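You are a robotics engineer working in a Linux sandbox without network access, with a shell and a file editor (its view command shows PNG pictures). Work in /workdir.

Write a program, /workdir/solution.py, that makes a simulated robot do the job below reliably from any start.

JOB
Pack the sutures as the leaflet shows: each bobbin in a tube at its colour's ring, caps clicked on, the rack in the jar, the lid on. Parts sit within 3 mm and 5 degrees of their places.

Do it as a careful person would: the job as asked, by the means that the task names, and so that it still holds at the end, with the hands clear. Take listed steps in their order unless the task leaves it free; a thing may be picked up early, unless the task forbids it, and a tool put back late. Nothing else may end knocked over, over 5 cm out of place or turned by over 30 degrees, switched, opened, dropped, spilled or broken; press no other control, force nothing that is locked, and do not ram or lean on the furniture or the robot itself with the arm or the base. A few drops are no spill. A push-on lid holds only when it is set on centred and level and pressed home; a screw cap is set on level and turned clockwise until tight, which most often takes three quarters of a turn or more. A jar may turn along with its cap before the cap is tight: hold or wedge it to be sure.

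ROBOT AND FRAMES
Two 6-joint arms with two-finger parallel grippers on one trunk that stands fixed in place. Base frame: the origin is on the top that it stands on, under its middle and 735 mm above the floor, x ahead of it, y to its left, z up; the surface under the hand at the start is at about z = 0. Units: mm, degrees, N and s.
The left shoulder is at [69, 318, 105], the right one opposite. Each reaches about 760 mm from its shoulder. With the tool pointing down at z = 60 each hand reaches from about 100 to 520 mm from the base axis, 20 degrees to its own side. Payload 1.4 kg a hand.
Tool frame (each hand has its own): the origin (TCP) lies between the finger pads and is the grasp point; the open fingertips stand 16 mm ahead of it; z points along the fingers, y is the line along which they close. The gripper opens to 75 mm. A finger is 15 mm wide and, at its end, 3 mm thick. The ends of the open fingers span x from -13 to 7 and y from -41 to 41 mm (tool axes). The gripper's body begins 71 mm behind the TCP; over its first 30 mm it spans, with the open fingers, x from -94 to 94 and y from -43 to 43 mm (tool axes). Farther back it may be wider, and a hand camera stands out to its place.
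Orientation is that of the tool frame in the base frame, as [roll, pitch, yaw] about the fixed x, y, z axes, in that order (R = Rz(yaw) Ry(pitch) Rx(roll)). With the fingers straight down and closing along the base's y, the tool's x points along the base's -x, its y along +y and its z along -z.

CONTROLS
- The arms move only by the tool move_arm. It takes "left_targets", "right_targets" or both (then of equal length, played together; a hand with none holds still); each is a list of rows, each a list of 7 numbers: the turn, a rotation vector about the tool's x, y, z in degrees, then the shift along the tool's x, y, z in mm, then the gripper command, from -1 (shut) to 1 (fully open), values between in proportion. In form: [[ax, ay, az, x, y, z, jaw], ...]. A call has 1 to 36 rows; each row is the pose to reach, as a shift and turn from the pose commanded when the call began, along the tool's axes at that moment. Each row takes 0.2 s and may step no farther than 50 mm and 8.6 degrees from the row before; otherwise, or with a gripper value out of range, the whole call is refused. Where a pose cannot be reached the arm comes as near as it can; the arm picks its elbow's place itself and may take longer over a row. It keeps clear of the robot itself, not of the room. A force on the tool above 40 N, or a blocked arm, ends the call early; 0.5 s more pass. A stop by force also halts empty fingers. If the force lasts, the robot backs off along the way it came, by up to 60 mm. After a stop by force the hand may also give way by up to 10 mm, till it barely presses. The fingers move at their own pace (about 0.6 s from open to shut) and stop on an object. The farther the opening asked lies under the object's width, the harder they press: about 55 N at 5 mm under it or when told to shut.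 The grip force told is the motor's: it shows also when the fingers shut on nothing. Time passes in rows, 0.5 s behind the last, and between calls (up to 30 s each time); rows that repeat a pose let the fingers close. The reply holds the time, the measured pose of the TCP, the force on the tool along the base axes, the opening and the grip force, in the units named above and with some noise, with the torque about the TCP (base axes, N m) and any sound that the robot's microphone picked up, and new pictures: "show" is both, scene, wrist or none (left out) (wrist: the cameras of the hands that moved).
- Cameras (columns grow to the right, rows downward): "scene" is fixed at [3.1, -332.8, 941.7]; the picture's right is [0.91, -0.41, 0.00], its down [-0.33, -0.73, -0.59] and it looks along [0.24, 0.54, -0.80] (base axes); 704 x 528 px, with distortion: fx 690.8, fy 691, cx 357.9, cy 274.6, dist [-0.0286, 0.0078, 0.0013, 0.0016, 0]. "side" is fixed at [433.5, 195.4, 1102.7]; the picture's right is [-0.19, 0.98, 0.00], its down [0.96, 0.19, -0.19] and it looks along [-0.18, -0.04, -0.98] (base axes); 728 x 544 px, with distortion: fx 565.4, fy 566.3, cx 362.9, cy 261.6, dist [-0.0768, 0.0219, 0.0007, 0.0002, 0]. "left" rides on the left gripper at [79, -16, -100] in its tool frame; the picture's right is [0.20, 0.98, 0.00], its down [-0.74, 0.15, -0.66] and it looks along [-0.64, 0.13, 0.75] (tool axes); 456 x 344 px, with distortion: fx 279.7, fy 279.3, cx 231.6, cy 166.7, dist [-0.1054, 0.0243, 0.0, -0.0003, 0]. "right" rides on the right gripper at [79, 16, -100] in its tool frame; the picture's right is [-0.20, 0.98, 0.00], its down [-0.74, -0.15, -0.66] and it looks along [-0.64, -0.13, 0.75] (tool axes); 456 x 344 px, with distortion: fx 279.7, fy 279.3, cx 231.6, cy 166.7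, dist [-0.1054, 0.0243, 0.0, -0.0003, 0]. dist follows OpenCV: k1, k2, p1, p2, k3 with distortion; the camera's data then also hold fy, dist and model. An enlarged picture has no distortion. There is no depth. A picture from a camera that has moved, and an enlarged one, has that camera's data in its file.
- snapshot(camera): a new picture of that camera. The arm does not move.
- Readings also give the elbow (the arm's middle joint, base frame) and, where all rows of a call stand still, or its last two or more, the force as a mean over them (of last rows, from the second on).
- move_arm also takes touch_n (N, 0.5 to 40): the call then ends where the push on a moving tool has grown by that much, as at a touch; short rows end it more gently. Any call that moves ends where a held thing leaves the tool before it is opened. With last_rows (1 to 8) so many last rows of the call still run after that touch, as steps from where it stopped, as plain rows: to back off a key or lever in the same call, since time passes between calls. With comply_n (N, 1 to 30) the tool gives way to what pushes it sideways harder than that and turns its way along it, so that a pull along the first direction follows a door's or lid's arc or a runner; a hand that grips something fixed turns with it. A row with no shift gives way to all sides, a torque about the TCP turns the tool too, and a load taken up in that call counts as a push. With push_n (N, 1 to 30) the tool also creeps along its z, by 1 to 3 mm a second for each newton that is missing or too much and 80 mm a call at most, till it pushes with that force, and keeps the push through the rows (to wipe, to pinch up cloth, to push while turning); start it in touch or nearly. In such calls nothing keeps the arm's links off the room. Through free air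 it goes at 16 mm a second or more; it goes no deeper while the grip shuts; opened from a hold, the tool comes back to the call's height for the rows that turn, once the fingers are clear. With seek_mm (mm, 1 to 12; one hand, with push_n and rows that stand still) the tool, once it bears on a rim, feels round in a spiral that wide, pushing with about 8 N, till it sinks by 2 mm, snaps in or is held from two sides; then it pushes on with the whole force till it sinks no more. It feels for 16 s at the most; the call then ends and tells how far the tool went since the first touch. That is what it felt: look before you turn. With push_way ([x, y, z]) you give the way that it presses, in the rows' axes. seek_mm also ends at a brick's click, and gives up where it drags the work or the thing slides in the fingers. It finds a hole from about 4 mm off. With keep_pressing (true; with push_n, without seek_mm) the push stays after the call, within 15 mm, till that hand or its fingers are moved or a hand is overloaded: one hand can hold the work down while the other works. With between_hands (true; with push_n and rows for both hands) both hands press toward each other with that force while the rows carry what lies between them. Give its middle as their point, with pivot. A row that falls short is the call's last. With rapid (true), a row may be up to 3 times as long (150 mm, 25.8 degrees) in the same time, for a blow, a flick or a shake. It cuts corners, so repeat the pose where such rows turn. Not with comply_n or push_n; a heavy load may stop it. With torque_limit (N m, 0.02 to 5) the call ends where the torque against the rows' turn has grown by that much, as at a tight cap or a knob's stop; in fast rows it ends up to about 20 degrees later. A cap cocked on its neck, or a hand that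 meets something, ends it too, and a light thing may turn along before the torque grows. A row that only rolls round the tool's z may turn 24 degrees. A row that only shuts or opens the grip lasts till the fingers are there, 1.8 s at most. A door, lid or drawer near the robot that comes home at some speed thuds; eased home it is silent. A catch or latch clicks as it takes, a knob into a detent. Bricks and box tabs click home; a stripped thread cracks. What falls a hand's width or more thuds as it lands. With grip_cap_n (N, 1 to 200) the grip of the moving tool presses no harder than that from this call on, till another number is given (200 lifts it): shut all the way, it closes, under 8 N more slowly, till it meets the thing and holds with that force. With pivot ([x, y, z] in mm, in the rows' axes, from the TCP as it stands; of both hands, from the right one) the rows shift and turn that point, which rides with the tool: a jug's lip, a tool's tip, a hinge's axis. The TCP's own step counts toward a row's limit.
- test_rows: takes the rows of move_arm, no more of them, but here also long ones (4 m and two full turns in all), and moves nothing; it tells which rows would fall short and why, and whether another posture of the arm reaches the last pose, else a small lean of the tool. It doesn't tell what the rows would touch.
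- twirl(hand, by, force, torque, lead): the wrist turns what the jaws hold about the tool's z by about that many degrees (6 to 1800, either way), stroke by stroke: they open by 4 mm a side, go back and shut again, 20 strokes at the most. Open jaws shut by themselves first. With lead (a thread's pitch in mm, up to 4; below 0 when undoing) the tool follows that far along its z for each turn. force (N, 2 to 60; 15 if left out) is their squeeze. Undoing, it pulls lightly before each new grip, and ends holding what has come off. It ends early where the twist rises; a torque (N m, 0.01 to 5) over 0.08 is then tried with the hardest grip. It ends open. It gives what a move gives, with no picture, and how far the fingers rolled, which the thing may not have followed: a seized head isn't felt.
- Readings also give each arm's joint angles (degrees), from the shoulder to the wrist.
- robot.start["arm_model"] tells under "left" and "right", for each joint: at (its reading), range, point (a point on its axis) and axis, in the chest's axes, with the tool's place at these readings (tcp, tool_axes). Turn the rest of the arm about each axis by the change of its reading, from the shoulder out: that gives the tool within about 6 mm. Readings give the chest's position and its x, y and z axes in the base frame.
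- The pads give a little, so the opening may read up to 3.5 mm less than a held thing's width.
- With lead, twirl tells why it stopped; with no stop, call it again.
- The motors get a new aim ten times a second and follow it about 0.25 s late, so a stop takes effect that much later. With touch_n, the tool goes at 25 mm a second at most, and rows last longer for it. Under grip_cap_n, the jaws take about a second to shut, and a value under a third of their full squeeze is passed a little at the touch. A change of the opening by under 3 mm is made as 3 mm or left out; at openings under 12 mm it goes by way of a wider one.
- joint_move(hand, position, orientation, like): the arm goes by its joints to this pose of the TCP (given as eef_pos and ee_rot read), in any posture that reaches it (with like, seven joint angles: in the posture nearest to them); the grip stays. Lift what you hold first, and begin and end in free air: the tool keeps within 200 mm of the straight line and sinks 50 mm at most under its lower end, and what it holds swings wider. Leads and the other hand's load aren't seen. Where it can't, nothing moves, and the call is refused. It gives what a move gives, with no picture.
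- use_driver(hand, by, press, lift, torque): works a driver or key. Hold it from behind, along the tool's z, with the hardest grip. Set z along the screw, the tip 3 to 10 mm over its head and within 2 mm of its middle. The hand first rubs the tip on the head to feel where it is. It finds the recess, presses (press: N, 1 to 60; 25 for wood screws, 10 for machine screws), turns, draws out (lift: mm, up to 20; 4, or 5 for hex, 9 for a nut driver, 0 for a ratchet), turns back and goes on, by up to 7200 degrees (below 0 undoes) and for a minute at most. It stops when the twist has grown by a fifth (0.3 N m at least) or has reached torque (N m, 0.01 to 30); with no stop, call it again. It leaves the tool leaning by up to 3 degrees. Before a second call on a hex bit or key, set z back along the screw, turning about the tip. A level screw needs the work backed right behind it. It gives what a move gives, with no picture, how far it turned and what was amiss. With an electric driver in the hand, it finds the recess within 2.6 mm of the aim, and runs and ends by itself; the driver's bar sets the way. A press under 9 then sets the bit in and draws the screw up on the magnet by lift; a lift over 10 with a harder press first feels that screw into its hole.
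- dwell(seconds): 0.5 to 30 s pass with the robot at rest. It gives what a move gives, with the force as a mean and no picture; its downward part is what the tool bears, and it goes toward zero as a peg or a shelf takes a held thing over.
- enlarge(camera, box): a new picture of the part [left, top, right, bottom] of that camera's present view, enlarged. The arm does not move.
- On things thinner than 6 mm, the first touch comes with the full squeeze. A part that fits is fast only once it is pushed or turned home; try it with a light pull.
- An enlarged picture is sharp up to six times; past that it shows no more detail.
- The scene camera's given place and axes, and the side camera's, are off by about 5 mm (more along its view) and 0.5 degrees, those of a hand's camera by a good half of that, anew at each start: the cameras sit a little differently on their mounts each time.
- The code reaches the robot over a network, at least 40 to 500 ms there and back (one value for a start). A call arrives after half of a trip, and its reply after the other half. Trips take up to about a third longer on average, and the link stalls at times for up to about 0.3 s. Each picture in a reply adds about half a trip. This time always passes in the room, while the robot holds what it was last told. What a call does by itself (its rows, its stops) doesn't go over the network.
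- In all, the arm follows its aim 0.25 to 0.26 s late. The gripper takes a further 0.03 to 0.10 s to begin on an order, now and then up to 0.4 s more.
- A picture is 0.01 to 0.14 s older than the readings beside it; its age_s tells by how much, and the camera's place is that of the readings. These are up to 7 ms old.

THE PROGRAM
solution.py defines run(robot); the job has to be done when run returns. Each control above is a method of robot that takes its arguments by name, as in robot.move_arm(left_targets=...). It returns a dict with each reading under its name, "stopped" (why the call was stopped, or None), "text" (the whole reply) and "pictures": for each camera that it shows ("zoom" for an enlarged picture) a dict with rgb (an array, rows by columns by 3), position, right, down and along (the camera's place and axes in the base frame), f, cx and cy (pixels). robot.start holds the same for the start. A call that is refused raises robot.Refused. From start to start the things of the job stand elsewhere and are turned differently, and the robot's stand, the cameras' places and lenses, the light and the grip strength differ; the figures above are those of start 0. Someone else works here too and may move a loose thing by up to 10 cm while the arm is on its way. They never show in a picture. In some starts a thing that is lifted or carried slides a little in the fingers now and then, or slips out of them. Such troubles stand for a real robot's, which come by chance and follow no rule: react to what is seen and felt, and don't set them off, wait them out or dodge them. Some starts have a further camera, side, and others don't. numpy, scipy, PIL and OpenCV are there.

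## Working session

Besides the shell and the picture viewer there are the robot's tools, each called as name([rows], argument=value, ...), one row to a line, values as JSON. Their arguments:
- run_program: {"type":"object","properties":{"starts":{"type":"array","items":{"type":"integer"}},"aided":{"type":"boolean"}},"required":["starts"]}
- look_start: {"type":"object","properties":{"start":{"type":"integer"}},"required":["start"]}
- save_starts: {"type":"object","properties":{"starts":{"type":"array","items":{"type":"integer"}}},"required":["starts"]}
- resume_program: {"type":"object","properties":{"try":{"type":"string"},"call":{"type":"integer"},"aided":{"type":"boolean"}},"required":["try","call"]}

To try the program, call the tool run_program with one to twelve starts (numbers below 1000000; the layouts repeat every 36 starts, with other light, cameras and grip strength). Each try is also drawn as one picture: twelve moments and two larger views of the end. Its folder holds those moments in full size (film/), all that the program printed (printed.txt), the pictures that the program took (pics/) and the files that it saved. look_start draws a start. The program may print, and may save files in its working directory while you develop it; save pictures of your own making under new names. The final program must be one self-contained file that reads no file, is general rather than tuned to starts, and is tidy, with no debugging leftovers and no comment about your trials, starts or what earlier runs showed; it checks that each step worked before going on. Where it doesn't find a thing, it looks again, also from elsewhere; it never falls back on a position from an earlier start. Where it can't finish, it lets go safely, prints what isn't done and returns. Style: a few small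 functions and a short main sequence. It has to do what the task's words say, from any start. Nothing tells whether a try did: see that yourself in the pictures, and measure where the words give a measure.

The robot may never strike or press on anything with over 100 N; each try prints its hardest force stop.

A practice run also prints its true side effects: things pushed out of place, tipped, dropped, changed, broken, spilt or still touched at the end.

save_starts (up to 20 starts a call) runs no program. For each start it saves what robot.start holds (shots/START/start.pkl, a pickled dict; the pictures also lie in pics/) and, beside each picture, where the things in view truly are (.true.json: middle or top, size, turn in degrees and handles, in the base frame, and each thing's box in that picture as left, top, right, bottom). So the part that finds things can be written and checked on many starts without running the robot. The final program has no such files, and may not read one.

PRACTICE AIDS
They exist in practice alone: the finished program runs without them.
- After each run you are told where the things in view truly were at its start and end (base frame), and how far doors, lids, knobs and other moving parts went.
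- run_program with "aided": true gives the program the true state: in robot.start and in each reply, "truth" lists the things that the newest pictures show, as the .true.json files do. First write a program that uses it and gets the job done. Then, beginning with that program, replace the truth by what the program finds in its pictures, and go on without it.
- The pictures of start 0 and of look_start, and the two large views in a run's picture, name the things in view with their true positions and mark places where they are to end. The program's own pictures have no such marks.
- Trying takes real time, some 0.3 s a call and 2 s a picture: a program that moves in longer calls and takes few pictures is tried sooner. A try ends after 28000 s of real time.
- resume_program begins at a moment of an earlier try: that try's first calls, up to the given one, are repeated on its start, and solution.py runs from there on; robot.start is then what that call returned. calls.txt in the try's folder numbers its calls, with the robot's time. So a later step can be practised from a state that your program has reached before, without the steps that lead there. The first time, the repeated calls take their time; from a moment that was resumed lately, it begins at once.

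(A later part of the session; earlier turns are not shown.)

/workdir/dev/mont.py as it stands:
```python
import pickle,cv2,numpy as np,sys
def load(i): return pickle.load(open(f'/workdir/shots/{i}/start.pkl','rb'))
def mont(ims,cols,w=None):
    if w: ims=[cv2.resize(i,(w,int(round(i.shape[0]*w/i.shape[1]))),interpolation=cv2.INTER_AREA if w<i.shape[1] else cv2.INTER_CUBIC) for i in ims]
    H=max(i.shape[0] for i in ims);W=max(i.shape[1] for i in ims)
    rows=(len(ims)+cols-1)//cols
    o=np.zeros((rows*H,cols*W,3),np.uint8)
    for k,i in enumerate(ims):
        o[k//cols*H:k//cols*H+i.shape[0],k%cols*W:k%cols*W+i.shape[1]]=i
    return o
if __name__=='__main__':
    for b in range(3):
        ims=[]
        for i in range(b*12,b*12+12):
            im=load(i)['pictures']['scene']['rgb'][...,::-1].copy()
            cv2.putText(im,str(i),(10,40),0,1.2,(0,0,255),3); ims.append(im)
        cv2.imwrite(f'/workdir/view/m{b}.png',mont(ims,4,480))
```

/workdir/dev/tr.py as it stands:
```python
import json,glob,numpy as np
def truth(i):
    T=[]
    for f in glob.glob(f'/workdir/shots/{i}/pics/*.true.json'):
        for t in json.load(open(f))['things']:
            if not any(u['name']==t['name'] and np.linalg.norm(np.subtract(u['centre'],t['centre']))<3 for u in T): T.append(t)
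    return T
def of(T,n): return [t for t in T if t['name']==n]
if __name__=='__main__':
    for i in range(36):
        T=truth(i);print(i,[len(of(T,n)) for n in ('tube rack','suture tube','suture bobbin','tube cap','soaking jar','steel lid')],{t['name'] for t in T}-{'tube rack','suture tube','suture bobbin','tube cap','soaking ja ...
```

View /workdir/start0/pics/000_scene.png

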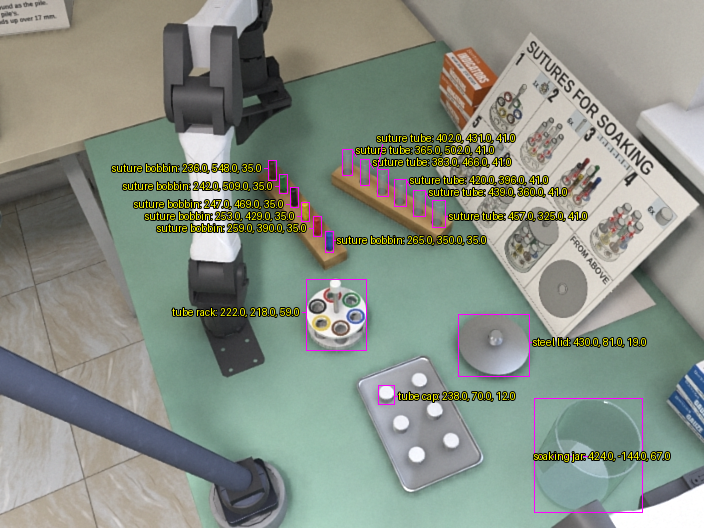

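```bash
cd /workdir && cat dev/v1.py dev/lib.py dev/p1.py && ls runs runs/011_start0 && sed 's/stops so far[^}]*//' runs/011_start0/log.txt | sed -n '75,200p' | cut -c1-220
```

```text
from lib import *
# usage: v1.py run first last [cols] [w]: montage of the program's pictures with the fits drawn
def state(run): return pickle.load(open(f'/workdir/runs/{run}/state.pkl','rb'))
SH={s.name:s for s in list(globals().values()) if isinstance(s,Shape)}
def drawn(S,i,scale=1,fits=True,which='pose'):
    sh=S['shots'][i];im=cv2.resize(sh['rgb'][...,::-1],None,fx=scale,fy=scale,interpolation=cv2.INTER_CUBIC)
    for f in S['fits']:
        if f['id']==i and fits:
            P=Picture(sh,f['camera']);s=SH.get(f['name']);s=replace(s,hidden=f['hidden']) if s else FINGERS
            for a in P.trace(s,f[which])[1]:
                if abs(a)<2000: cv2.circle(im,(int(((a.real+.5)*scale-.5)*8),int(((a.imag+.5)*scale-.5)*8)),int(4+2*scale),(255,0,255),-1,cv2.LINE_AA,3)
    cv2.putText(im,str(i),(5,22),0,.8,(0,0,255),2);return im
if __name__=='__main__':
    S=state(sys.argv[1]);a=sys.argv[2]
    ids=[int(x) for x in a.split(',')] if '-' not in a else [i for i in S['shots'] if int(a.split('-')[0])<=i<=int(a.split('-')[1])]
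    cols=int(sys.argv[3]);sc=float(sys.argv[4])
    cv2.imwrite('/workdir/view/a.png',mont([drawn(S,i,sc,len(sys.argv)<6) for i in ids],cols))
import glob,sys,pickle,time
sys.path.insert(0,'/workdir/dev')
exec(''.join(open(f).read() for f in sorted(glob.glob('/workdir/src/[a-z]_*.py'))))
from mont import mont,load
from tr import truth,of
np.set_printoptions(precision=2,suppress=True,linewidth=190)
from lib import *
import types
def world(i):
    S=load(i);rob=types.SimpleNamespace(start=S);T=truth(i);tab=Table()
    c=lambda n:np.array([complex(*t['centre'][:2]) for t in of(T,n)])
    r=of(T,'tube rack')[0];rack=tab.add(RACK,tab,standing(c('tube rack')[0],0,r['yaw']+30))
    for n,B,sh in(('suture tube',TUBE_BLOCK,TUBE),('suture bobbin',BOBBIN_BLOCK,BOBBIN)):
        p=c(n);k=np.unravel_index(abs(p-p[:,None]).argmax(),(len(p),)*2);b=tab.add(B,tab,standing(p.mean(),0,np.angle(p[k[0]]-p[k[1]],deg=True)))
        for s in ROW: tab.add(sh,b,standing(s,5))
    tr=tab.add(TRAY,tab,standing(c('tube cap')[0]))
    tab.add(CAP,tr,standing(0,4))
    tab.add(JAR,tab,standing(c('soaking jar')[0]));tab.add(LID,tab,standing(c('steel lid')[0]))
    arms=[Arm(rob,h) for h in('left','right')];arm=min(arms,key=lambda a:abs(flat(a.base)-flat(rack.pose)))
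    return tab,rack,arm,arms
if __name__=='__main__':

  for i in map(int,sys.argv[1:]):
    t0=time.time();tab,rack,arm,_=world(i)
    def pc(th): return hand_costs(arm,tab.posts(th),th.pose[:3,3]+[0,0,th.shape.grip],30,th.shape.width+12,th.pose[:3,3]+[0,0,th.shape.top])
    print('== layout',i,'rack',round(abs(flat(rack.pose)-flat(arm.base))))
    for sh,zs,mouth,seat in((TUBE,[6],40,4),(BOBBIN,[38,46,54],76,6),(CAP,[66],76,66)):
        src=[pc(t).min(1) for t in tab.all(sh)];new=[tab.add(sh,rack,standing(h,seat)) for h in HOLES]
        o=[];rel=[]
        for h,me in zip(HOLES,new):
            sp=flat(rack.pose@standing(h));rel.append(np.angle((sp-flat(rack.pose))/(flat(arm.base)-flat(rack.pose)),deg=True))
            P=tab.posts(me)
            if sh is CAP: P=P[abs(P[:,0]-sp)>1]
            o.append(np.min([hand_costs(arm,P,space(sp,z+sh.grip),mouth+6-z,sh.width+6,space(sp,mouth)).min(1)+(z-zs[0])/40 for z in zs],0))
        tot=np.array(src)[:,None]+np.array(o)[None];k=np.argsort(rel)
        print(f'{sh.name:7}','holes',np.array(rel)[k].round(),'worst src',tot.min(2).max(0)[k],'best src',tot.min(2).min(0)[k],'tilt',TILTS[tot.min(0).argmin(1)][k])
    print(round(time.time()-t0,1))
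runs:
003_start0
004_start0
005_start0
005_start1
005_start2
005_start7
006_start1
008_start13
008_start2
008_start24
008_start6
009_start0
009_start10
009_start12
009_start18
009_start26
009_start28
009_start30
009_start4
010_start0
010_start21
010_start26
010_start29
011_start0
011_start2

runs/011_start0:
calls.txt
film
film.png
log.txt
pics
printed.txt
solution.py
state.pkl
[ 88  220.4]  sightings block of tubes pics [86, 88] 2 0.63@412+412j 0.47@376+484j 0.40@449+340j 0.27@536+416j
[ 88  220.4]  fit block of tubes pic86 share 0.93 at[413.21 411.74   0.19] lean[-0.3  -0.19] moved[ 0.28  0.47  0.19 -0.35 -0.03  0.11]
[ 88  220.4]  fit block of tubes pic88 share 0.94 at[411.15 413.3    0.27] lean[-0.27 -0.21] moved[ 0.33  0.5   0.27 -0.33 -0.07  0.12]
[ 88  220.4]  sightings jar pics [28, 30, 32] 24 0.62@425-149j 0.45@569+535j 0.44@571-92j 0.39@608+400j
[ 89  254.7]    l 17rows last[ 119.31 -276.9  -124.39    1.  ] pos[234.5 108.5 308. ] F[ 0.3  0.  -1. ] open 75.0 gf 0.1  
[ 90  254.7]  sightings jar pics [90] 1 0.62@429-153j 0.21@493-69j 0.21@341-211j 0.19@480-211j
[ 90  254.7] FOUND rack (222.8+215.7j)
[ 90  254.7] FOUND block of bobbins (250.3+448.2j)
[ 90  254.7] FOUND tray of caps (265.8+11.7j)
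[ 90  254.7] FOUND lid (432.8+77.7j)
[ 90  254.7] FOUND block of tubes (412.3+412.2j)
[ 90  254.7] FOUND jar (429.3-152.8j)
[ 90  254.7] PLAN tube 0.58 hole 5 z 6 tilt 5 az 30 -10
[ 91  260.8]    l 20rows last[317.41 304.56  -0.9   -0.17] pos[383.5 471.1 107.5] F[2.9 1.9 1.4] open 30.8 gf 0.0  
[ 92  260.8]  fit tube pic92 share 0.73 at[382.74 466.58   6.36] lean[ 0.22 -0.27] moved[-0.27  0.82  1.36  0.07 -0.34  0.  ]
[ 93  262.2]    l  2rows last[ 2.12  1.07  6.68 -0.17] pos[381.9 471.4 100.3] F[2.3 0.9 1. ] open 30.8 gf 0.1  
[ 94  263.5]    l  3rows last[ 2.96  0.57 21.46 -0.17] pos[381.9 472.5  78. ] F[ 0.3 -0.7  1.5] open 30.8 gf 0.1  
[ 95  264.6]    l  2rows last[ 0.65 -1.05 -0.69 -0.17] pos[382.4 471.7  78.4] F[0.4 0.1 0.5] open 30.8 gf 0.1  
[ 96  265.7]    l  2rows last[ 0.76 -0.1  -0.33 -0.17] pos[381.8 470.2  77.9] F[1.8 0.3 0.5] open 30.8 gf 0.0  
[ 97  266.7]    l  2rows last[-0.55  0.91 -0.69 -0.17] pos[381.6 470.9  78. ] F[-0.6  0.9  0.1] open 30.8 gf 0.0  
[ 98  267.8]    l  2rows last[-0.37  0.21 -0.59 -0.17] pos[382.2 470.7  79. ] F[ 1.9  2.  -0.1] open 30.8 gf 0.0  
[ 99  268.9]    l  2rows last[ 0.19  0.7   0.33 -0.17] pos[381.8 472.   79. ] F[ 0.   0.3 -0.6] open 30.8 gf 0.1  
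[100  268.9]  fit tube pic100 share 0.74 at[382.05 467.4    6.8 ] lean[ 0.21 -0.27] moved[ 1.05  0.25  0.43 -0.    0.01 -0.  ]
[101  271.0]    l  1rows last[ 0.  0.  0. -1.] pos[381.7 472.1  79. ] F[0.7 0.3 0.7] open 16.3 gf 20.8 {'grip_cap_n': 25} 
[102  271.0]  fit tube pic102 share 0.64 at[381.93 467.16   6.88] lean[ 0.29 -0.19] moved[-0.12 -0.12  0.08 -0.03  0.1   0.  ]
[102  271.0] HELD [-0.57 -0.03  0.14  0.21  0.3  -0.01]
[103  272.9]    l  5rows last[ -5.53  -2.14 -39.18  -1.  ] pos[384.1 472.4 120. ] F[-2.7 -1.6 -1.1] open 16.3 gf 20.9  
[104  272.9]  fit tube pic104 share 0.69 at[385.59 468.06  48.04] lean[-0.82 -1.05] moved[ 0.28  0.01 -0.01  0.2  -1.21  0.  ]
[105  279.5]    l 28rows last[ 257.15 -179.24  -36.12   -1.  ] pos[240.8 192.  127.5] F[ 1.4 -0.6  0.7] open 16.3 gf 20.7  
[106  279.5]  fit rack pic106 share 0.89 at[223.89 216.21  -0.13] lean[-0.05  0.05] moved[-0.31  0.19 -0.13 -0.06 -0.03  0.09]
[107  279.5]  fit tube pic107 share 0.57 at[244.92 195.92  53.13] lean[0.59 0.21] moved[ 0.36 -0.1  -0.3   0.07  0.27 -0.  ]
[108  281.1]    l  2rows last[-0.87  0.03  9.37 -1.  ] pos[242.  190.4 118.8] F[ 0.7 -0.7  0.5] open 16.3 gf 21.0  
[109  282.1]    l  2rows last[-0.37  1.09  0.39 -1.  ] pos[242.5 190.3 117.8] F[ 0.6 -0.5  0.4] open 16.3 gf 20.5  
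[110  283.2]    l  2rows last[ 0.02  1.03 -0.65 -1.  ] pos[242.8 190.8 118.4] F[-1.  -0.6 -1. ] open 16.3 gf 20.3  
[111  284.3]    l  2rows last[ 0.29  0.52 -0.05 -1.  ] pos[243.8 191.4 118.2] F[-1.   0.3 -1.4] open 16.3 gf 20.6  
[112  285.4]    l  2rows last[ 1.13 -0.28 -0.29 -1.  ] pos[241.9 191.3 118.4] F[1.4 0.4 0.5] open 16.3 gf 21.0  
[113  286.5]    l  2rows last[-0.69  0.21  0.08 -1.  ] pos[242.4 191.  119.3] F[-1.5  0.8 -1.4] open 16.3 gf 20.7  
[114  286.5]  fit rack pic114 share 0.89 at[223.72 215.93  -0.15] lean[-0.08  0.1 ] moved[-0.26 -0.17 -0.02 -0.06 -0.01 -0.15]
[115  286.5]  fit tube pic115 share 0.59 at[247.87 195.19  44.46] lean[0.07 0.13] moved[ 0.39  0.   -0.36 -0.03  0.26  0.  ]
[116  288.1]    l  2rows last[ 0.73 -0.49  0.56 -1.  ] pos[242.6 190.9 118.6] F[0.1 0.4 2. ] open 16.3 gf 20.8  
[117  289.1]    l  2rows last[ 0.66  0.02 -0.24 -1.  ] pos[241.5 191.1 118.5] F[ 1.9 -1.3 -0.2] open 16.3 gf 20.4  
[118  290.3]    l  2rows last[-0.46  0.04 -0.21 -1.  ] pos[241.2 191.5 118.4] F[-0.2 -1.  -1. ] open 16.3 gf 20.8  
[119  291.4]    l  2rows last[-0.84 -0.31 -0.25 -1.  ] pos[241.2 190.4 118.5] F[-1.   0.1 -1.2] open 16.3 gf 20.6  
[120  292.4]    l  2rows last[-0.62  0.78 -0.24 -1.  ] pos[242.3 191.3 118.5] F[-0.4  0.9 -1.3] open 16.3 gf 21.0  
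[121  293.5]    l  2rows last[ 0.28 -0.32 -0.28 -1.  ] pos[242.6 191.6 118.9] F[ 0.3 -0.3 -0.4] open 16.3 gf 20.6  
[122  293.5]  fit rack pic122 share 0.89 at[224.   216.36  -0.23] lean[-0.11  0.17] moved[-0.37 -0.4  -0.08 -0.07 -0.01  0.14]
[123  293.5]  fit tube pic123 share 0.59 at[248.16 195.65  43.78] lean[0.18 0.06] moved[ 0.26  0.05 -0.42  0.    0.13  0.  ]
[124  295.1]    l  2rows last[ 0.89 -0.38  0.91 -1.  ] pos[241.3 190.9 118. ] F[ 1.7 -0.1  1.5] open 16.3 gf 20.5  
[125  296.2]    l  2rows last[-0.55  0.76 -0.1  -1.  ] pos[241.7 190.6 118.1] F[ 0.2 -1.3  0.7] open 16.1 gf 20.9  
[126  297.3]    l  2rows last[-0.09  0.98 -0.06 -1.  ] pos[242.3 192.4 117.9] F[-0.8 -0.8 -0.5] open 16.1 gf 20.7  
[127  298.4]    l  2rows last[ 0.13 -0.91 -0.17 -1.  ] pos[242.  192.8 119. ] F[ 1.  -0.6  0.2] open 16.1 gf 20.8  
[128  299.4]    l  2rows last[-0.11 -1.17  0.98 -1.  ] pos[241.4 191.5 117.6] F[-0.5  1.   0.5] open 16.1 gf 19.9  
[129  300.5]    l  2rows last[-0.61  0.14 -0.46 -1.  ] pos[242.1 191.1 117.6] F[-1.2  0.4 -1.1] open 16.1 gf 21.0  
[129  300.5] DESCEND
[130  302.2]    l  5rows last[ 1.51  0.95 10.34 -1.  ] pos[242.8 192.4 107.8] F[ 1.  -0.8 -0.1] open 16.1 gf 20.9  
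[130  302.2]    foot 32.56007419464609
[132  304.3]    l  6rows last[ 4.2   0.25 26.48 -1.  ] pos[241.3 190.2  80.3] F[-0.5  0.6  0.4] open 16.1 gf 20.9  
[132  304.3]    foot 5.00780556784065
[134  305.6]    l  1rows last[ 0.    0.    0.   -0.39] pos[241.  190.6  79.7] F[0.3 0.2 0.9] open 23.2 gf 0.1  
[135  307.1]    l  4rows last[ -3.91  -1.6  -29.67  -0.39] pos[241.2 189.5 110.7] F[ 0.6  0.7 -1.3] open 23.2 gf 0.1  
[136  307.1]  fit tube pic136 share 0.64 at[247.1  194.83   4.33] lean[-0.27  0.1 ] moved[ 0.04  0.28  0.44  0.01 -0.17 -0.  ]
[136  307.1] PLAN tube 0.64 hole 3 z 6 tilt 30 az 30 20
[137  311.6]    l 17rows last[-54.8  332.33 -14.7   -0.17] pos[360.9 504.3 112.2] F[0.3 1.5 1.6] open 31.2 gf 0.1  
[138  311.6]  fit tube pic138 share 0.63 at[367.12 504.09   5.97] lean[-0.18 -0.59] moved[-0.79  1.93  0.97 -0.43 -0.45 -0.  ]
[139  313.0]    l  2rows last[ 3.58  2.24  8.26 -0.17] pos[360.9 507.1 103. ] F[-0.7 -0.9  1.6] open 31.2 gf 0.0  
[140  314.2]    l  3rows last[11.77  0.18 17.93 -0.17] pos[360.2 508.1  82.1] F[1.9 1.3 1.2] open 31.2 gf 0.0  
[141  315.3]    l  2rows last[ 0.32 -1.15  0.45 -0.17] pos[361.5 507.3  81. ] F[0.  1.3 0.1] open 31.2 gf 0.0  
[142  316.4]    l  2rows last[ 0.38  0.15 -0.9  -0.17] pos[360.6 507.1  79.9] F[ 1.3  1.3 -0.5] open 31.2 gf 0.0  
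[143  317.5]    l  2rows last[-0.96 -0.1  -1.35 -0.17] pos[360.5 506.9  81.4] F[ 0.6 -0.3 -1.1] open 31.2 gf 0.1  
[144  317.5]  fit tube pic144 share 0.66 at[367.08 505.63   6.78] lean[-0.83 -0.69] moved[ 1.62  0.    0.79 -0.62  0.21 -0.  ]
[145  319.4]    l  1rows last[ 0.  0.  0. -1.] pos[361.3 507.   82.2] F[-0.6  0.5 -0.1] open 16.1 gf 20.8 {'grip_cap_n': 25} 
[146  319.4]  fit tube pic146 share 0.70 at[368.18 504.84   6.44] lean[-1.11 -0.93] moved[ 0.17 -1.32 -0.35  0.08 -0.36 -0.  ]
[146  319.4] HELD [-0.16  0.47 -0.09  0.31 -1.23 -0.16]
[147  321.3]    l  5rows last[-21.48  -0.27 -33.02  -1.  ] pos[361.6 506.7 122.4] F[ 0.8  0.1 -1.3] open 16.1 gf 21.4  
[148  321.3]  fit tube pic148 share 0.73 at[366.99 503.73  46.89] lean[-0.48 -0.65] moved[-0.35 -0.12  0.06  0.06  0.67 -0.  ]
[149  327.4]    l 26rows last[ 256.57 -187.7  -166.68   -1.  ] pos[179.5 200.  127.1] F[-0.6 -1.9  0.9] open 16.1 gf 21.6  
[150  327.4]  fit rack pic150 share 0.89 at[223.53 215.84   0.53] lean[-0.24  0.01] moved[-0.73  0.26  0.76  0.11 -0.17  0.03]
[151  327.4]  fit tube pic151 share 0.72 at[192.59 209.67  53.56] lean[0.19 0.05] moved[-0.04  0.01  0.03 -0.09  0.13  0.  ]
[152  329.1]    l  2rows last[ 5.08 -3.39  7.86 -1.  ] pos[178.7 194.4 117.8] F[0.3 1.1 0.5] open 16.1 gf 21.1  
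[153  330.2]    l  2rows last[-1.48  1.28  0.51 -1.  ] pos[180.4 196.3 117.5] F[-0.2 -0.7  0.7] open 16.1 gf 21.3  
[154  331.2]    l  2rows last[ 0.37  0.01 -0.72 -1.  ] pos[180.  195.8 117.4] F[ 0.4  1.6 -1.4] open 16.1 gf 21.8  
[155  332.3]    l  2rows last[-0.16  0.35 -0.57 -1.  ] pos[180.3 195.7 118.3] F[ 0.2  0.6 -0.6] open 16.1 gf 20.8  
[156  333.4]    l  2rows last[ 0.48  0.59  0.1  -1.  ] pos[179.4 196.4 117.2] F[ 1.3 -0.3  0.9] open 16.1 gf 21.5  
[157  334.5]    l  2rows last[-0.56 -0.42 -0.53 -1.  ] pos[179.9 196.5 117.9] F[-0.2 -0.1 -0.1] open 16.1 gf 21.0  
[158  334.5]  fit rack pic158 share 0.88 at[223.43 215.74   0.25] lean[-0.24  0.02] moved[ 0.55 -0.06 -0.28 -0.01  0.01  0.01]
[159  334.5]  fit tube pic159 share 0.70 at[193.8  206.28  44.52] lean[-0.16  0.17] moved[-0.15 -0.07  0.07  0.04 -0.03  0.  ]
[160  336.0]    l  2rows last[ 0.44 -0.66  0.14 -1.  ] pos[179.6 195.9 118. ] F[ 0.8 -1.   0.7] open 16.1 gf 20.3  
[161  336.0]  fit rack pic161 share 0.88 at[223.18 215.1    0.19] lean[-0.27  0.02] moved[ 0.21  0.15 -0.06 -0.01 -0.03 -0.21]
[162  336.0]  fit tube pic162 share 0.68 at[193.44 205.35  44.17] lean[-0.18  0.27] moved[-0.01 -0.03 -0.03 -0.1   0.02 -0.  ]
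[163  337.7]    l  2rows last[ 0.62 -0.38  0.87 -1.  ] pos[179.7 196.3 117.7] F[-0.5  0.4 -1.2] open 16.1 gf 21.2  
[164  338.8]    l  2rows last[ 0.98 -0.5   0.82 -1.  ] pos[179.6 194.6 116. ] F[0.3 0.3 0.5] open 16.1 gf 20.9  
[165  339.9]    l  2rows last[-0.42  0.98 -0.47 -1.  ] pos[178.8 194.1 116.7] F[-0.5  1.5 -1. ] open 16.1 gf 21.0  
[166  341.0]    l  2rows last[-0.9   1.24  0.57 -1.  ] pos[180.  196.2 116.6] F[ 0.1 -1.9  0.6] open 16.1 gf 21.1  
[167  342.0]    l  2rows last[ 0.69 -0.36 -0.28 -1.  ] pos[179.7 196.  115.9] F[ 1.3 -0.3  1. ] open 16.1 gf 21.0  
[168  343.1]    l  2rows last[ 0.05 -0.31 -0.74 -1.  ] pos[179.3 195.2 115.9] F[ 0.1  1.4 -1.1] open 16.1 gf 20.9  
[168  343.1] DESCEND
[169  344.8]    l  5rows last[ 4.76  0.93  9.17 -1.  ] pos[180.3 196.9 106.8] F[-0.6 -2.2  1.2] open 16.1 gf 20.7  
[169  344.8]    foot 33.439594546025695
[171  346.9]    l  6rows last[14.28  0.36 23.47 -1.  ] pos[179.  194.9  80.5] F[0.4 0.  1.1] open 16.1 gf 21.4  
[171  346.9]    foot 7.219730769468032
[173  348.3]    l  1rows last[ 0.    0.    0.   -0.39] pos[179.1 195.2  80. ] F[ 0.   1.2 -0.8] open 23.2 gf 0.1  
[174  349.8]    l  4rows last[-14.39  -1.56 -26.31  -0.39] pos[178.9 195.5 109.3] F[ 0.7  0.6 -0.7] open 23.2 gf 0.1  
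[175  349.8]  fit tube pic175 share 0.63 at[193.07 204.85   4.03] lean[-0.25 -0.24] moved[ 0.08  0.03 -0.03  0.25 -0.06  0.  ]
[175  349.8] PLAN tube 0.93 hole 1 z 6 tilt 30 az 20 -100
[176  354.0]    l 16rows last[-255.11  153.99  122.74   -0.17] pos[396.1 432.2 111.6] F[0.8 0.5 0.9] open 31.2 gf 0.0  
[177  354.0]  fit tube pic177 share 0.71 at[404.36 433.16   5.35] lean[-0.09 -0.63] moved[-0.07  0.68  0.34 -0.37 -0.52  0.  ]
[178  355.3]    l  2rows last[ 2.26  1.57  9.27 -0.17] pos[400.  434.6 102.5] F[ 0.7 -0.7  0.4] open 31.2 gf 0.1  
[179  356.4]    l  2rows last[ 1.35  0.6  -1.03 -0.17] pos[398.1 434.1 100.8] F[2.5 0.9 0.4] open 31.2 gf 0.0  
[180  357.5]    l  2rows last[-1.22  0.47 -1.42 -0.17] pos[398.  434.  102.7] F[ 2.4  1.6 -0.1] open 31.2 gf 0.0  
[181  358.5]    l  2rows last[-0.31  0.56  0.26 -0.17] pos[398.7 434.9 104. ] F[-2.4  0.2 -0.2] open 31.2 gf 0.0  
[182  359.6]    l  2rows last[ 1.19 -0.06  0.85 -0.17] pos[398.5 435.1 102.7] F[0.1 0.5 0.4] open 31.2 gf 0.1  
[183  360.7]    l  2rows last[ 0.38 -0.33 -0.17 -0.17] pos[398.6 433.9 102. ] F[0.  0.2 1.2] open 31.2 gf 0.1  
[184  362.0]    l  3rows last[11.79  1.11 17.74 -0.17] pos[397.6 434.3  81.5] F[0.6 0.2 1.5] open 31.2 gf 0.2  
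[185  363.1]    l  2rows last[ 0.11  0.15  0.89 -0.17] pos[398.7 434.2  79.6] F[-0.8 -0.6  0.2] open 31.2 gf 0.1  
[186  364.1]    l  2rows last[-0.06  0.56 -1.26 -0.17] pos[398.  434.8  80.8] F[ 2.2  0.3 -0.7] open 31.2 gf 0.0  
[187  364.1]  fit tube pic187 share 0.65 at[404.2  435.17   6.19] lean[-0.4  -1.48] moved[ 1.22 -0.07  0.82 -0.66 -0.62  0.  ]
[188  366.1]    l  1rows last[ 0.  0.  0. -1.] pos[398.2 434.2  80.6] F[-0.6  1.  -0.5] open 16.3 gf 21.0 {'grip_cap_n': 25} 
[189  366.1]  fit tube pic189 share 0.66 at[405.59 432.96   6.24] lean[-1.34 -0.56] moved[-0.05 -1.3   0.08 -1.18 -0.56 -0.  ]
[189  366.1] HELD [-0.2   0.31  0.85  0.25 -1.38 -0.13]
[190  368.0]    l  5rows last[-21.9   -0.28 -33.35  -1.  ] pos[397.4 433.8 120.3] F[-1.8 -0.6 -1.5] open 16.1 gf 21.1  
[191  368.0]  fit tube pic191 share 0.70 at[402.71 432.07  45.78] lean[-0.02 -0.13] moved[-0.   -0.    0.13 -0.23  1.14  0.  ]
[192  375.0]    l 30rows last[ 179.35 -122.46 -117.31   -1.  ] pos[230.8 251.2 121. ] F[0.6 0.1 1.3] open 16.1 gf 21.3  
[193  375.0]  fit rack pic193 share 0.88 at[222.11 215.69   0.01] lean[-0.13  0.01] moved[-0.06 -0.49 -0.18  0.05  0.13 -0.05]
[194  375.0]  fit tube pic194 share 0.69 at[228.86 246.74  48.33] lean[0.05 0.01] moved[-0.22 -0.02 -0.28 -0.11 -0.31 -0.  ]
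[195  376.6]    l  2rows last[ 1.91 -0.69  3.82 -1.  ] pos[230.4 251.4 118.1] F[1.7 1.  1.1] open 16.1 gf 21.5  
[196  377.7]    l  2rows last[ 0.38  0.15  1.17 -1.  ] pos[230.9 251.2 117.3] F[ 0.2  1.  -0.2] open 16.1 gf 21.4  
```

```bash
cd /workdir && grep -n "fit \(bobbin\|cap\)\|PLAN\|HELD\|foot" runs/011_start0/log.txt | cut -c1-170 | sed -n '12,90p'; cat dev/mont.py dev/tr.py
```

```text
220:[214  394.4]    foot 5.080364880480886
224:[218  397.2] PLAN bobbin 0.53 hole 3 z 46 tilt 25 az 70 10
226:[220  404.7]  fit bobbin pic220 share 0.74 at[234.3  554.31   4.33] lean[ 0.29 -0.75] moved[ 0.91 -0.51 -0.67  0.18 -0.78  0.  ]
235:[229  414.1]  fit bobbin pic229 share 0.71 at[235.48 555.25   5.18] lean[ 0.04 -1.34] moved[ 0.3  -1.    0.83 -0.34 -0.55 -0.  ]
237:[231  416.0]  fit bobbin pic231 share 0.68 at[234.9  556.06   5.68] lean[-0.86 -1.61] moved[ 0.08  1.47  0.48 -0.75 -0.56  0.  ]
238:[231  416.0] HELD [ 0.31  0.58  1.79 -0.29 -1.88 -0.22]
240:[233  417.9]  fit bobbin pic233 share 0.75 at[236.46 555.4   45.37] lean[-0.84 -1.64] moved[ 0.11  0.08 -0.07  0.03 -0.08  0.  ]
243:[236  423.9]  fit bobbin pic236 share 0.72 at[186.88 207.01  85.44] lean[0.12 0.03] moved[ 0.01  0.06  0.01 -0.09  0.4   0.  ]
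247:[239  425.5]  fit bobbin pic239 share 0.66 at[189.5  205.76  80.49] lean[2.79 0.74] moved[-0.53 -0.11 -0.12 -0.29  2.87  0.  ]
256:[247  432.6]  fit bobbin pic247 share 0.66 at[192.31 206.87  80.24] lean[0.   0.41] moved[-0.05 -0.02  0.16 -0.01  0.21  0.  ]
265:[253  440.1]    foot 70.74854172883076
267:[255  442.1]    foot 64.01319186109065
270:[259  444.9]  fit bobbin pic259 share 0.41 at[194.27 207.11   5.54] lean[-0.17  0.03] moved[-0.01  0.03 -0.15  0.    0.1  -0.  ]
271:[259  444.9] PLAN bobbin 0.63 hole 1 z 54 tilt 15 az 60 -10
273:[261  449.2]  fit bobbin pic261 share 0.78 at[241.38 512.53   3.72] lean[ 0.06 -0.64] moved[ 0.94 -0.6  -1.29 -0.03 -0.65  0.  ]
278:[266  454.1]  fit bobbin pic266 share 0.76 at[241.44 514.05   4.39] lean[-0.19 -1.22] moved[ 1.04  0.01  0.65 -0.32 -0.54  0.  ]
280:[268  456.0]  fit bobbin pic268 share 0.74 at[241.82 514.82   5.03] lean[-0.59 -1.53] moved[ 0.46  0.23  0.62 -0.19 -0.47  0.  ]
281:[268  456.0] HELD [ 0.22  0.35  0.61  0.45 -1.62  0.07]
283:[270  458.0]  fit bobbin pic270 share 0.67 at[240.84 510.5   44.4 ] lean[-0.09  0.27] moved[-0.39 -0.1  -0.01 -0.49  1.78  0.  ]
286:[273  463.1]  fit bobbin pic273 share 0.71 at[229.09 251.01  90.59] lean[0.22 0.01] moved[-0.09  0.07  0.03 -0.18  0.08  0.  ]
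295:[281  470.4]  fit bobbin pic281 share 0.72 at[230.55 248.83  79.72] lean[ 0.21 -0.06] moved[ 0.02 -0.02 -0.03  0.    0.04  0.  ]
300:[285  473.0]  fit bobbin pic285 share 0.74 at[231.38 248.6   80.67] lean[-0.16  0.15] moved[ 0.05  0.03 -0.04 -0.06  0.01  0.  ]
310:[292  481.7]    foot 71.66564410150463
312:[294  483.4]    foot 58.18558600691445
315:[298  486.2]  fit bobbin pic298 share 0.81 at[229.68 249.83   5.99] lean[-0.39 -0.37] moved[ 0.07  0.06  0.39  0.24 -0.16 -0.  ]
316:[298  486.2] PLAN cap 1.17 hole 3 z 66 tilt 0 az -50 -120
318:[300  490.3]  fit cap pic300 share 0.90 at[239.68  66.35   5.31] lean[-0.13  0.33] moved[ 0.44  0.69  1.31 -0.14  0.33 -0.  ]
330:[312  502.6]  fit cap pic312 share 0.90 at[239.73  66.05   5.59] lean[-0.17  0.63] moved[-0.24 -0.05  0.28 -0.04  0.29 -0.  ]
332:[314  504.5]  fit cap pic314 share 0.84 at[239.63  66.17   5.32] lean[-0.44  0.63] moved[-0.19 -0.04 -0.27  0.21 -0.18 -0.  ]
333:[314  504.5] HELD [-1.09 -0.34 -0.91  0.15 -0.37  0.03]
335:[316  506.4]  fit cap pic316 share 0.78 at[239.84  67.58  43.45] lean[0.04 0.14] moved[ 0.03  0.13  0.02 -0.15  0.1   0.  ]
338:[319  511.5]  fit cap pic319 share 0.75 at[191.84 207.99  88.85] lean[0.57 1.95] moved[-0.39 -0.17  0.24  0.25 -2.06  0.  ]
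347:[327  518.5]  fit cap pic327 share 0.69 at[193.48 205.1   80.41] lean[0.13 0.9 ] moved[-0.19 -0.03  0.25  0.24 -0.7   0.  ]
351:[330  520.1]  fit cap pic330 share 0.72 at[194.01 206.21  80.38] lean[-0.08 -0.3 ] moved[ 0.    0.03 -0.02  0.17  0.36 -0.  ]
356:[332  523.0]    foot 75.7740345105976
358:[334  524.3]    foot 72.79915630600014
360:[336  525.6]    foot 70.41633497578925
362:[338  527.2]    foot 67.42776020765221
364:[340  528.7]    foot 66.38319620997245
366:[342  530.2]    foot 62.65547713158951
368:[344  531.7]    foot 59.576730920569986
371:[349  534.7]  fit cap pic349 share 0.75 at[192.98 205.11  65.96] lean[0.14 0.02] moved[-0.08  0.14 -0.21  0.05  0.15  0.  ]
372:[349  534.7] PLAN cap 1.24 hole 1 z 66 tilt 5 az -60 -100
374:[351  539.1]  fit cap pic351 share 0.88 at[238.03  13.2    5.76] lean[-0.13  0.49] moved[ 0.75  0.71  1.76 -0.15  0.48  0.  ]
381:[358  546.2]  fit cap pic358 share 0.88 at[238.23  13.56   5.73] lean[-0.29  0.76] moved[ 0.42 -0.16 -0.03 -0.16  0.27 -0.  ]
383:[360  548.5]  fit cap pic360 share 0.87 at[237.95  13.45   5.84] lean[-0.25  0.92] moved[-0.07 -0.27  0.11 -0.11 -0.12 -0.  ]
384:[360  548.5] HELD [-0.71 -0.28  1.08 -0.06 -1.15  0.08]
386:[362  550.4]  fit cap pic362 share 0.73 at[237.46  12.06  45.37] lean[-0.49  1.28] moved[-0.06  0.02  0.15 -0.12 -0.08 -0.  ]
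389:[365  555.1]  fit cap pic365 share 0.71 at[229.2  248.73  91.81] lean[0.13 2.13] moved[-0.28 -0.02  0.02  0.17 -2.42  0.  ]
394:[369  558.0]  fit cap pic369 share 0.67 at[228.55 247.8   79.76] lean[0.22 0.4 ] moved[-0.13 -0.09  0.13  0.14 -0.42  0.  ]
398:[372  559.6]  fit cap pic372 share 0.72 at[228.38 249.16  79.62] lean[0.01 0.2 ] moved[ 0.03 -0.04 -0.02  0.07 -0.1   0.  ]
407:[378  566.8]    foot 77.23724909854852
409:[380  568.4]    foot 74.64302356357359
411:[382  569.9]    foot 72.56199001095187
413:[384  571.5]    foot 69.62704509965918
415:[386  573.4]    foot 64.74444745410754
417:[388  575.0]    foot 62.38434461546943
419:[390  577.3]    foot 59.04625098538427
422:[395  580.3]  fit cap pic395 share 0.31 at[229.87 247.01  66.4 ] lean[-0.23 -0.04] moved[ 0.14 -0.04  0.31  0.   -0.18  0.  ]
import pickle,cv2,numpy as np,sys
def load(i): return pickle.load(open(f'/workdir/shots/{i}/start.pkl','rb'))
def mont(ims,cols,w=None):
    if w: ims=[cv2.resize(i,(w,int(round(i.shape[0]*w/i.shape[1]))),interpolation=cv2.INTER_AREA if w<i.shape[1] else cv2.INTER_CUBIC) for i in ims]
    H=max(i.shape[0] for i in ims);W=max(i.shape[1] for i in ims)
    rows=(len(ims)+cols-1)//cols
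    o=np.zeros((rows*H,cols*W,3),np.uint8)
    for k,i in enumerate(ims):
        o[k//cols*H:k//cols*H+i.shape[0],k%cols*W:k%cols*W+i.shape[1]]=i
    return o
if __name__=='__main__':
    for b in range(3):
        ims=[]
        for i in range(b*12,b*12+12):
            im=load(i)['pictures']['scene']['rgb'][...,::-1].copy()
            cv2.putText(im,str(i),(10,40),0,1.2,(0,0,255),3); ims.append(im)
        cv2.imwrite(f'/workdir/view/m{b}.png',mont(ims,4,480))
import json,glob,numpy as np
def truth(i):
    T=[]
    for f in glob.glob(f'/workdir/shots/{i}/pics/*.true.json'):
        for t in json.load(open(f))['things']:
            if not any(u['name']==t['name'] and np.linalg.norm(np.subtract(u['centre'],t['centre']))<3 for u in T): T.append(t)
    return T
def of(T,n): return [t for t in T if t['name']==n]
if __name__=='__main__':
    for i in range(36):
        T=truth(i);print(i,[len(of(T,n)) for n in ('tube rack','suture tube','suture bobbin','tube cap','soaking jar','steel lid')],{t['name'] for t in T}-{'tube rack','suture tube','suture bobbin','tube cap','soaking jar','steel lid'})
```

```bash
cd /workdir/dev && python v1.py 011_start0 220,229,233,281,261,298 3 1.35
```

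```text
(no output)
```

View /workdir/view/a.png

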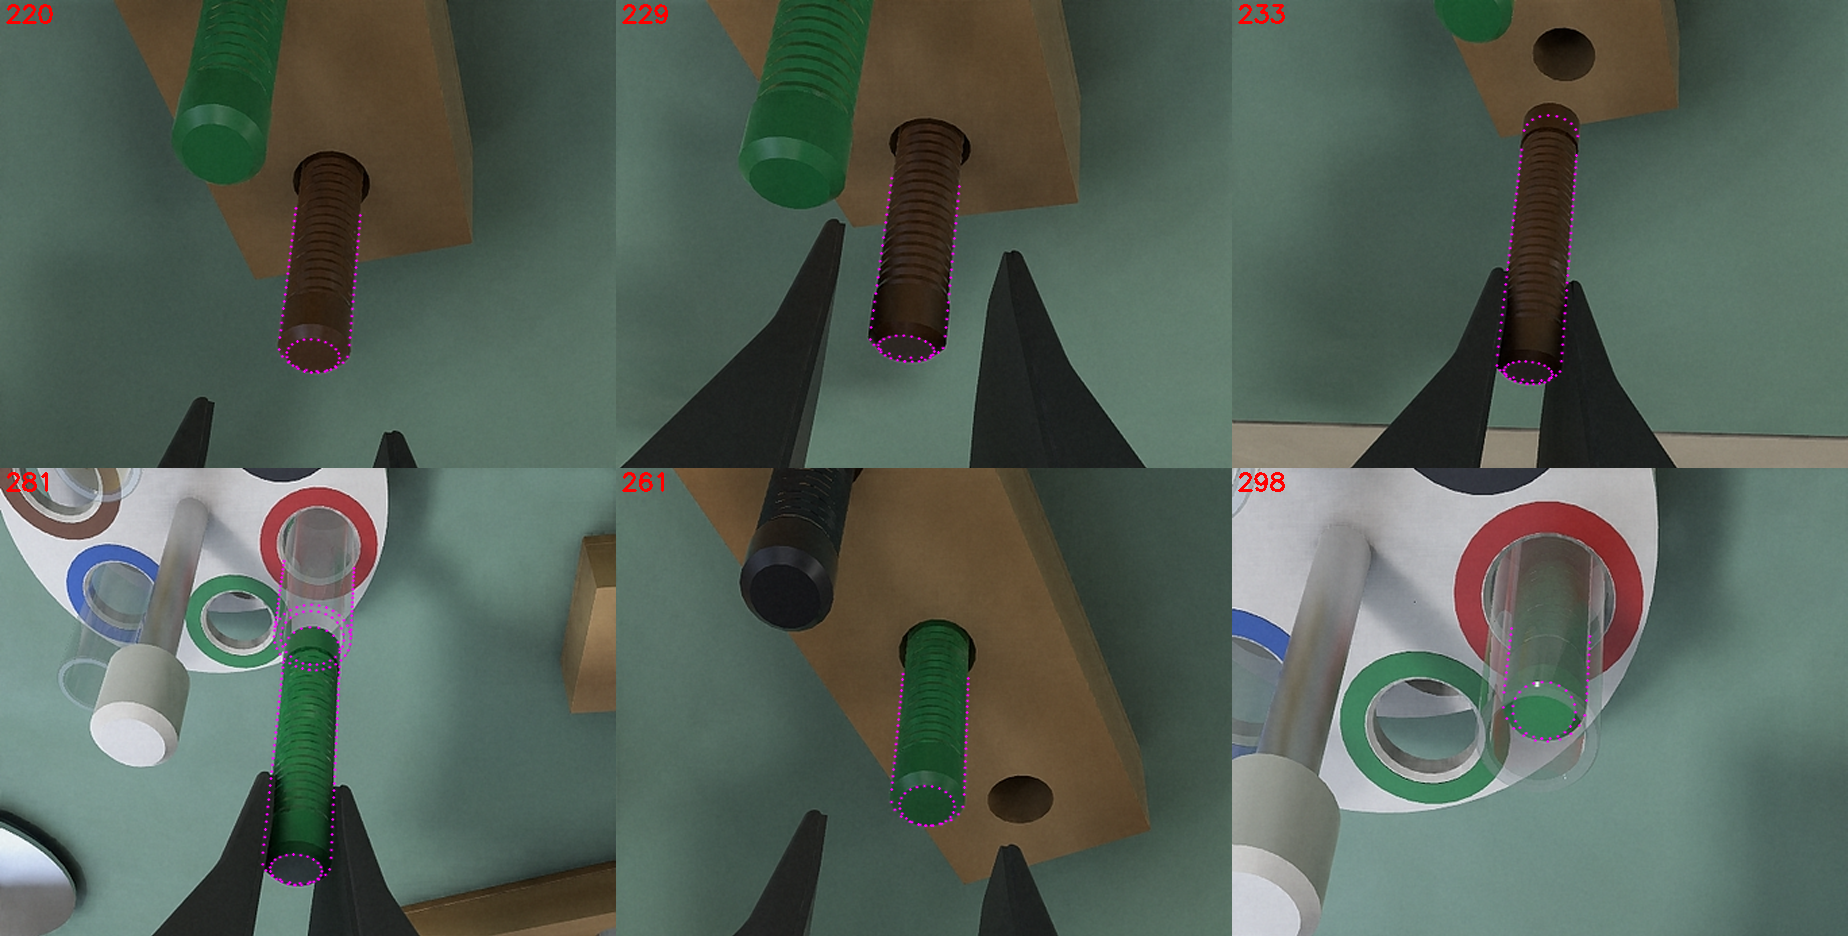

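```bash
cd /workdir/dev && python v1.py 011_start0 300,312,316,330,337,349,100,104,136 3 1.35 nofit
```

```text
(no output)
```

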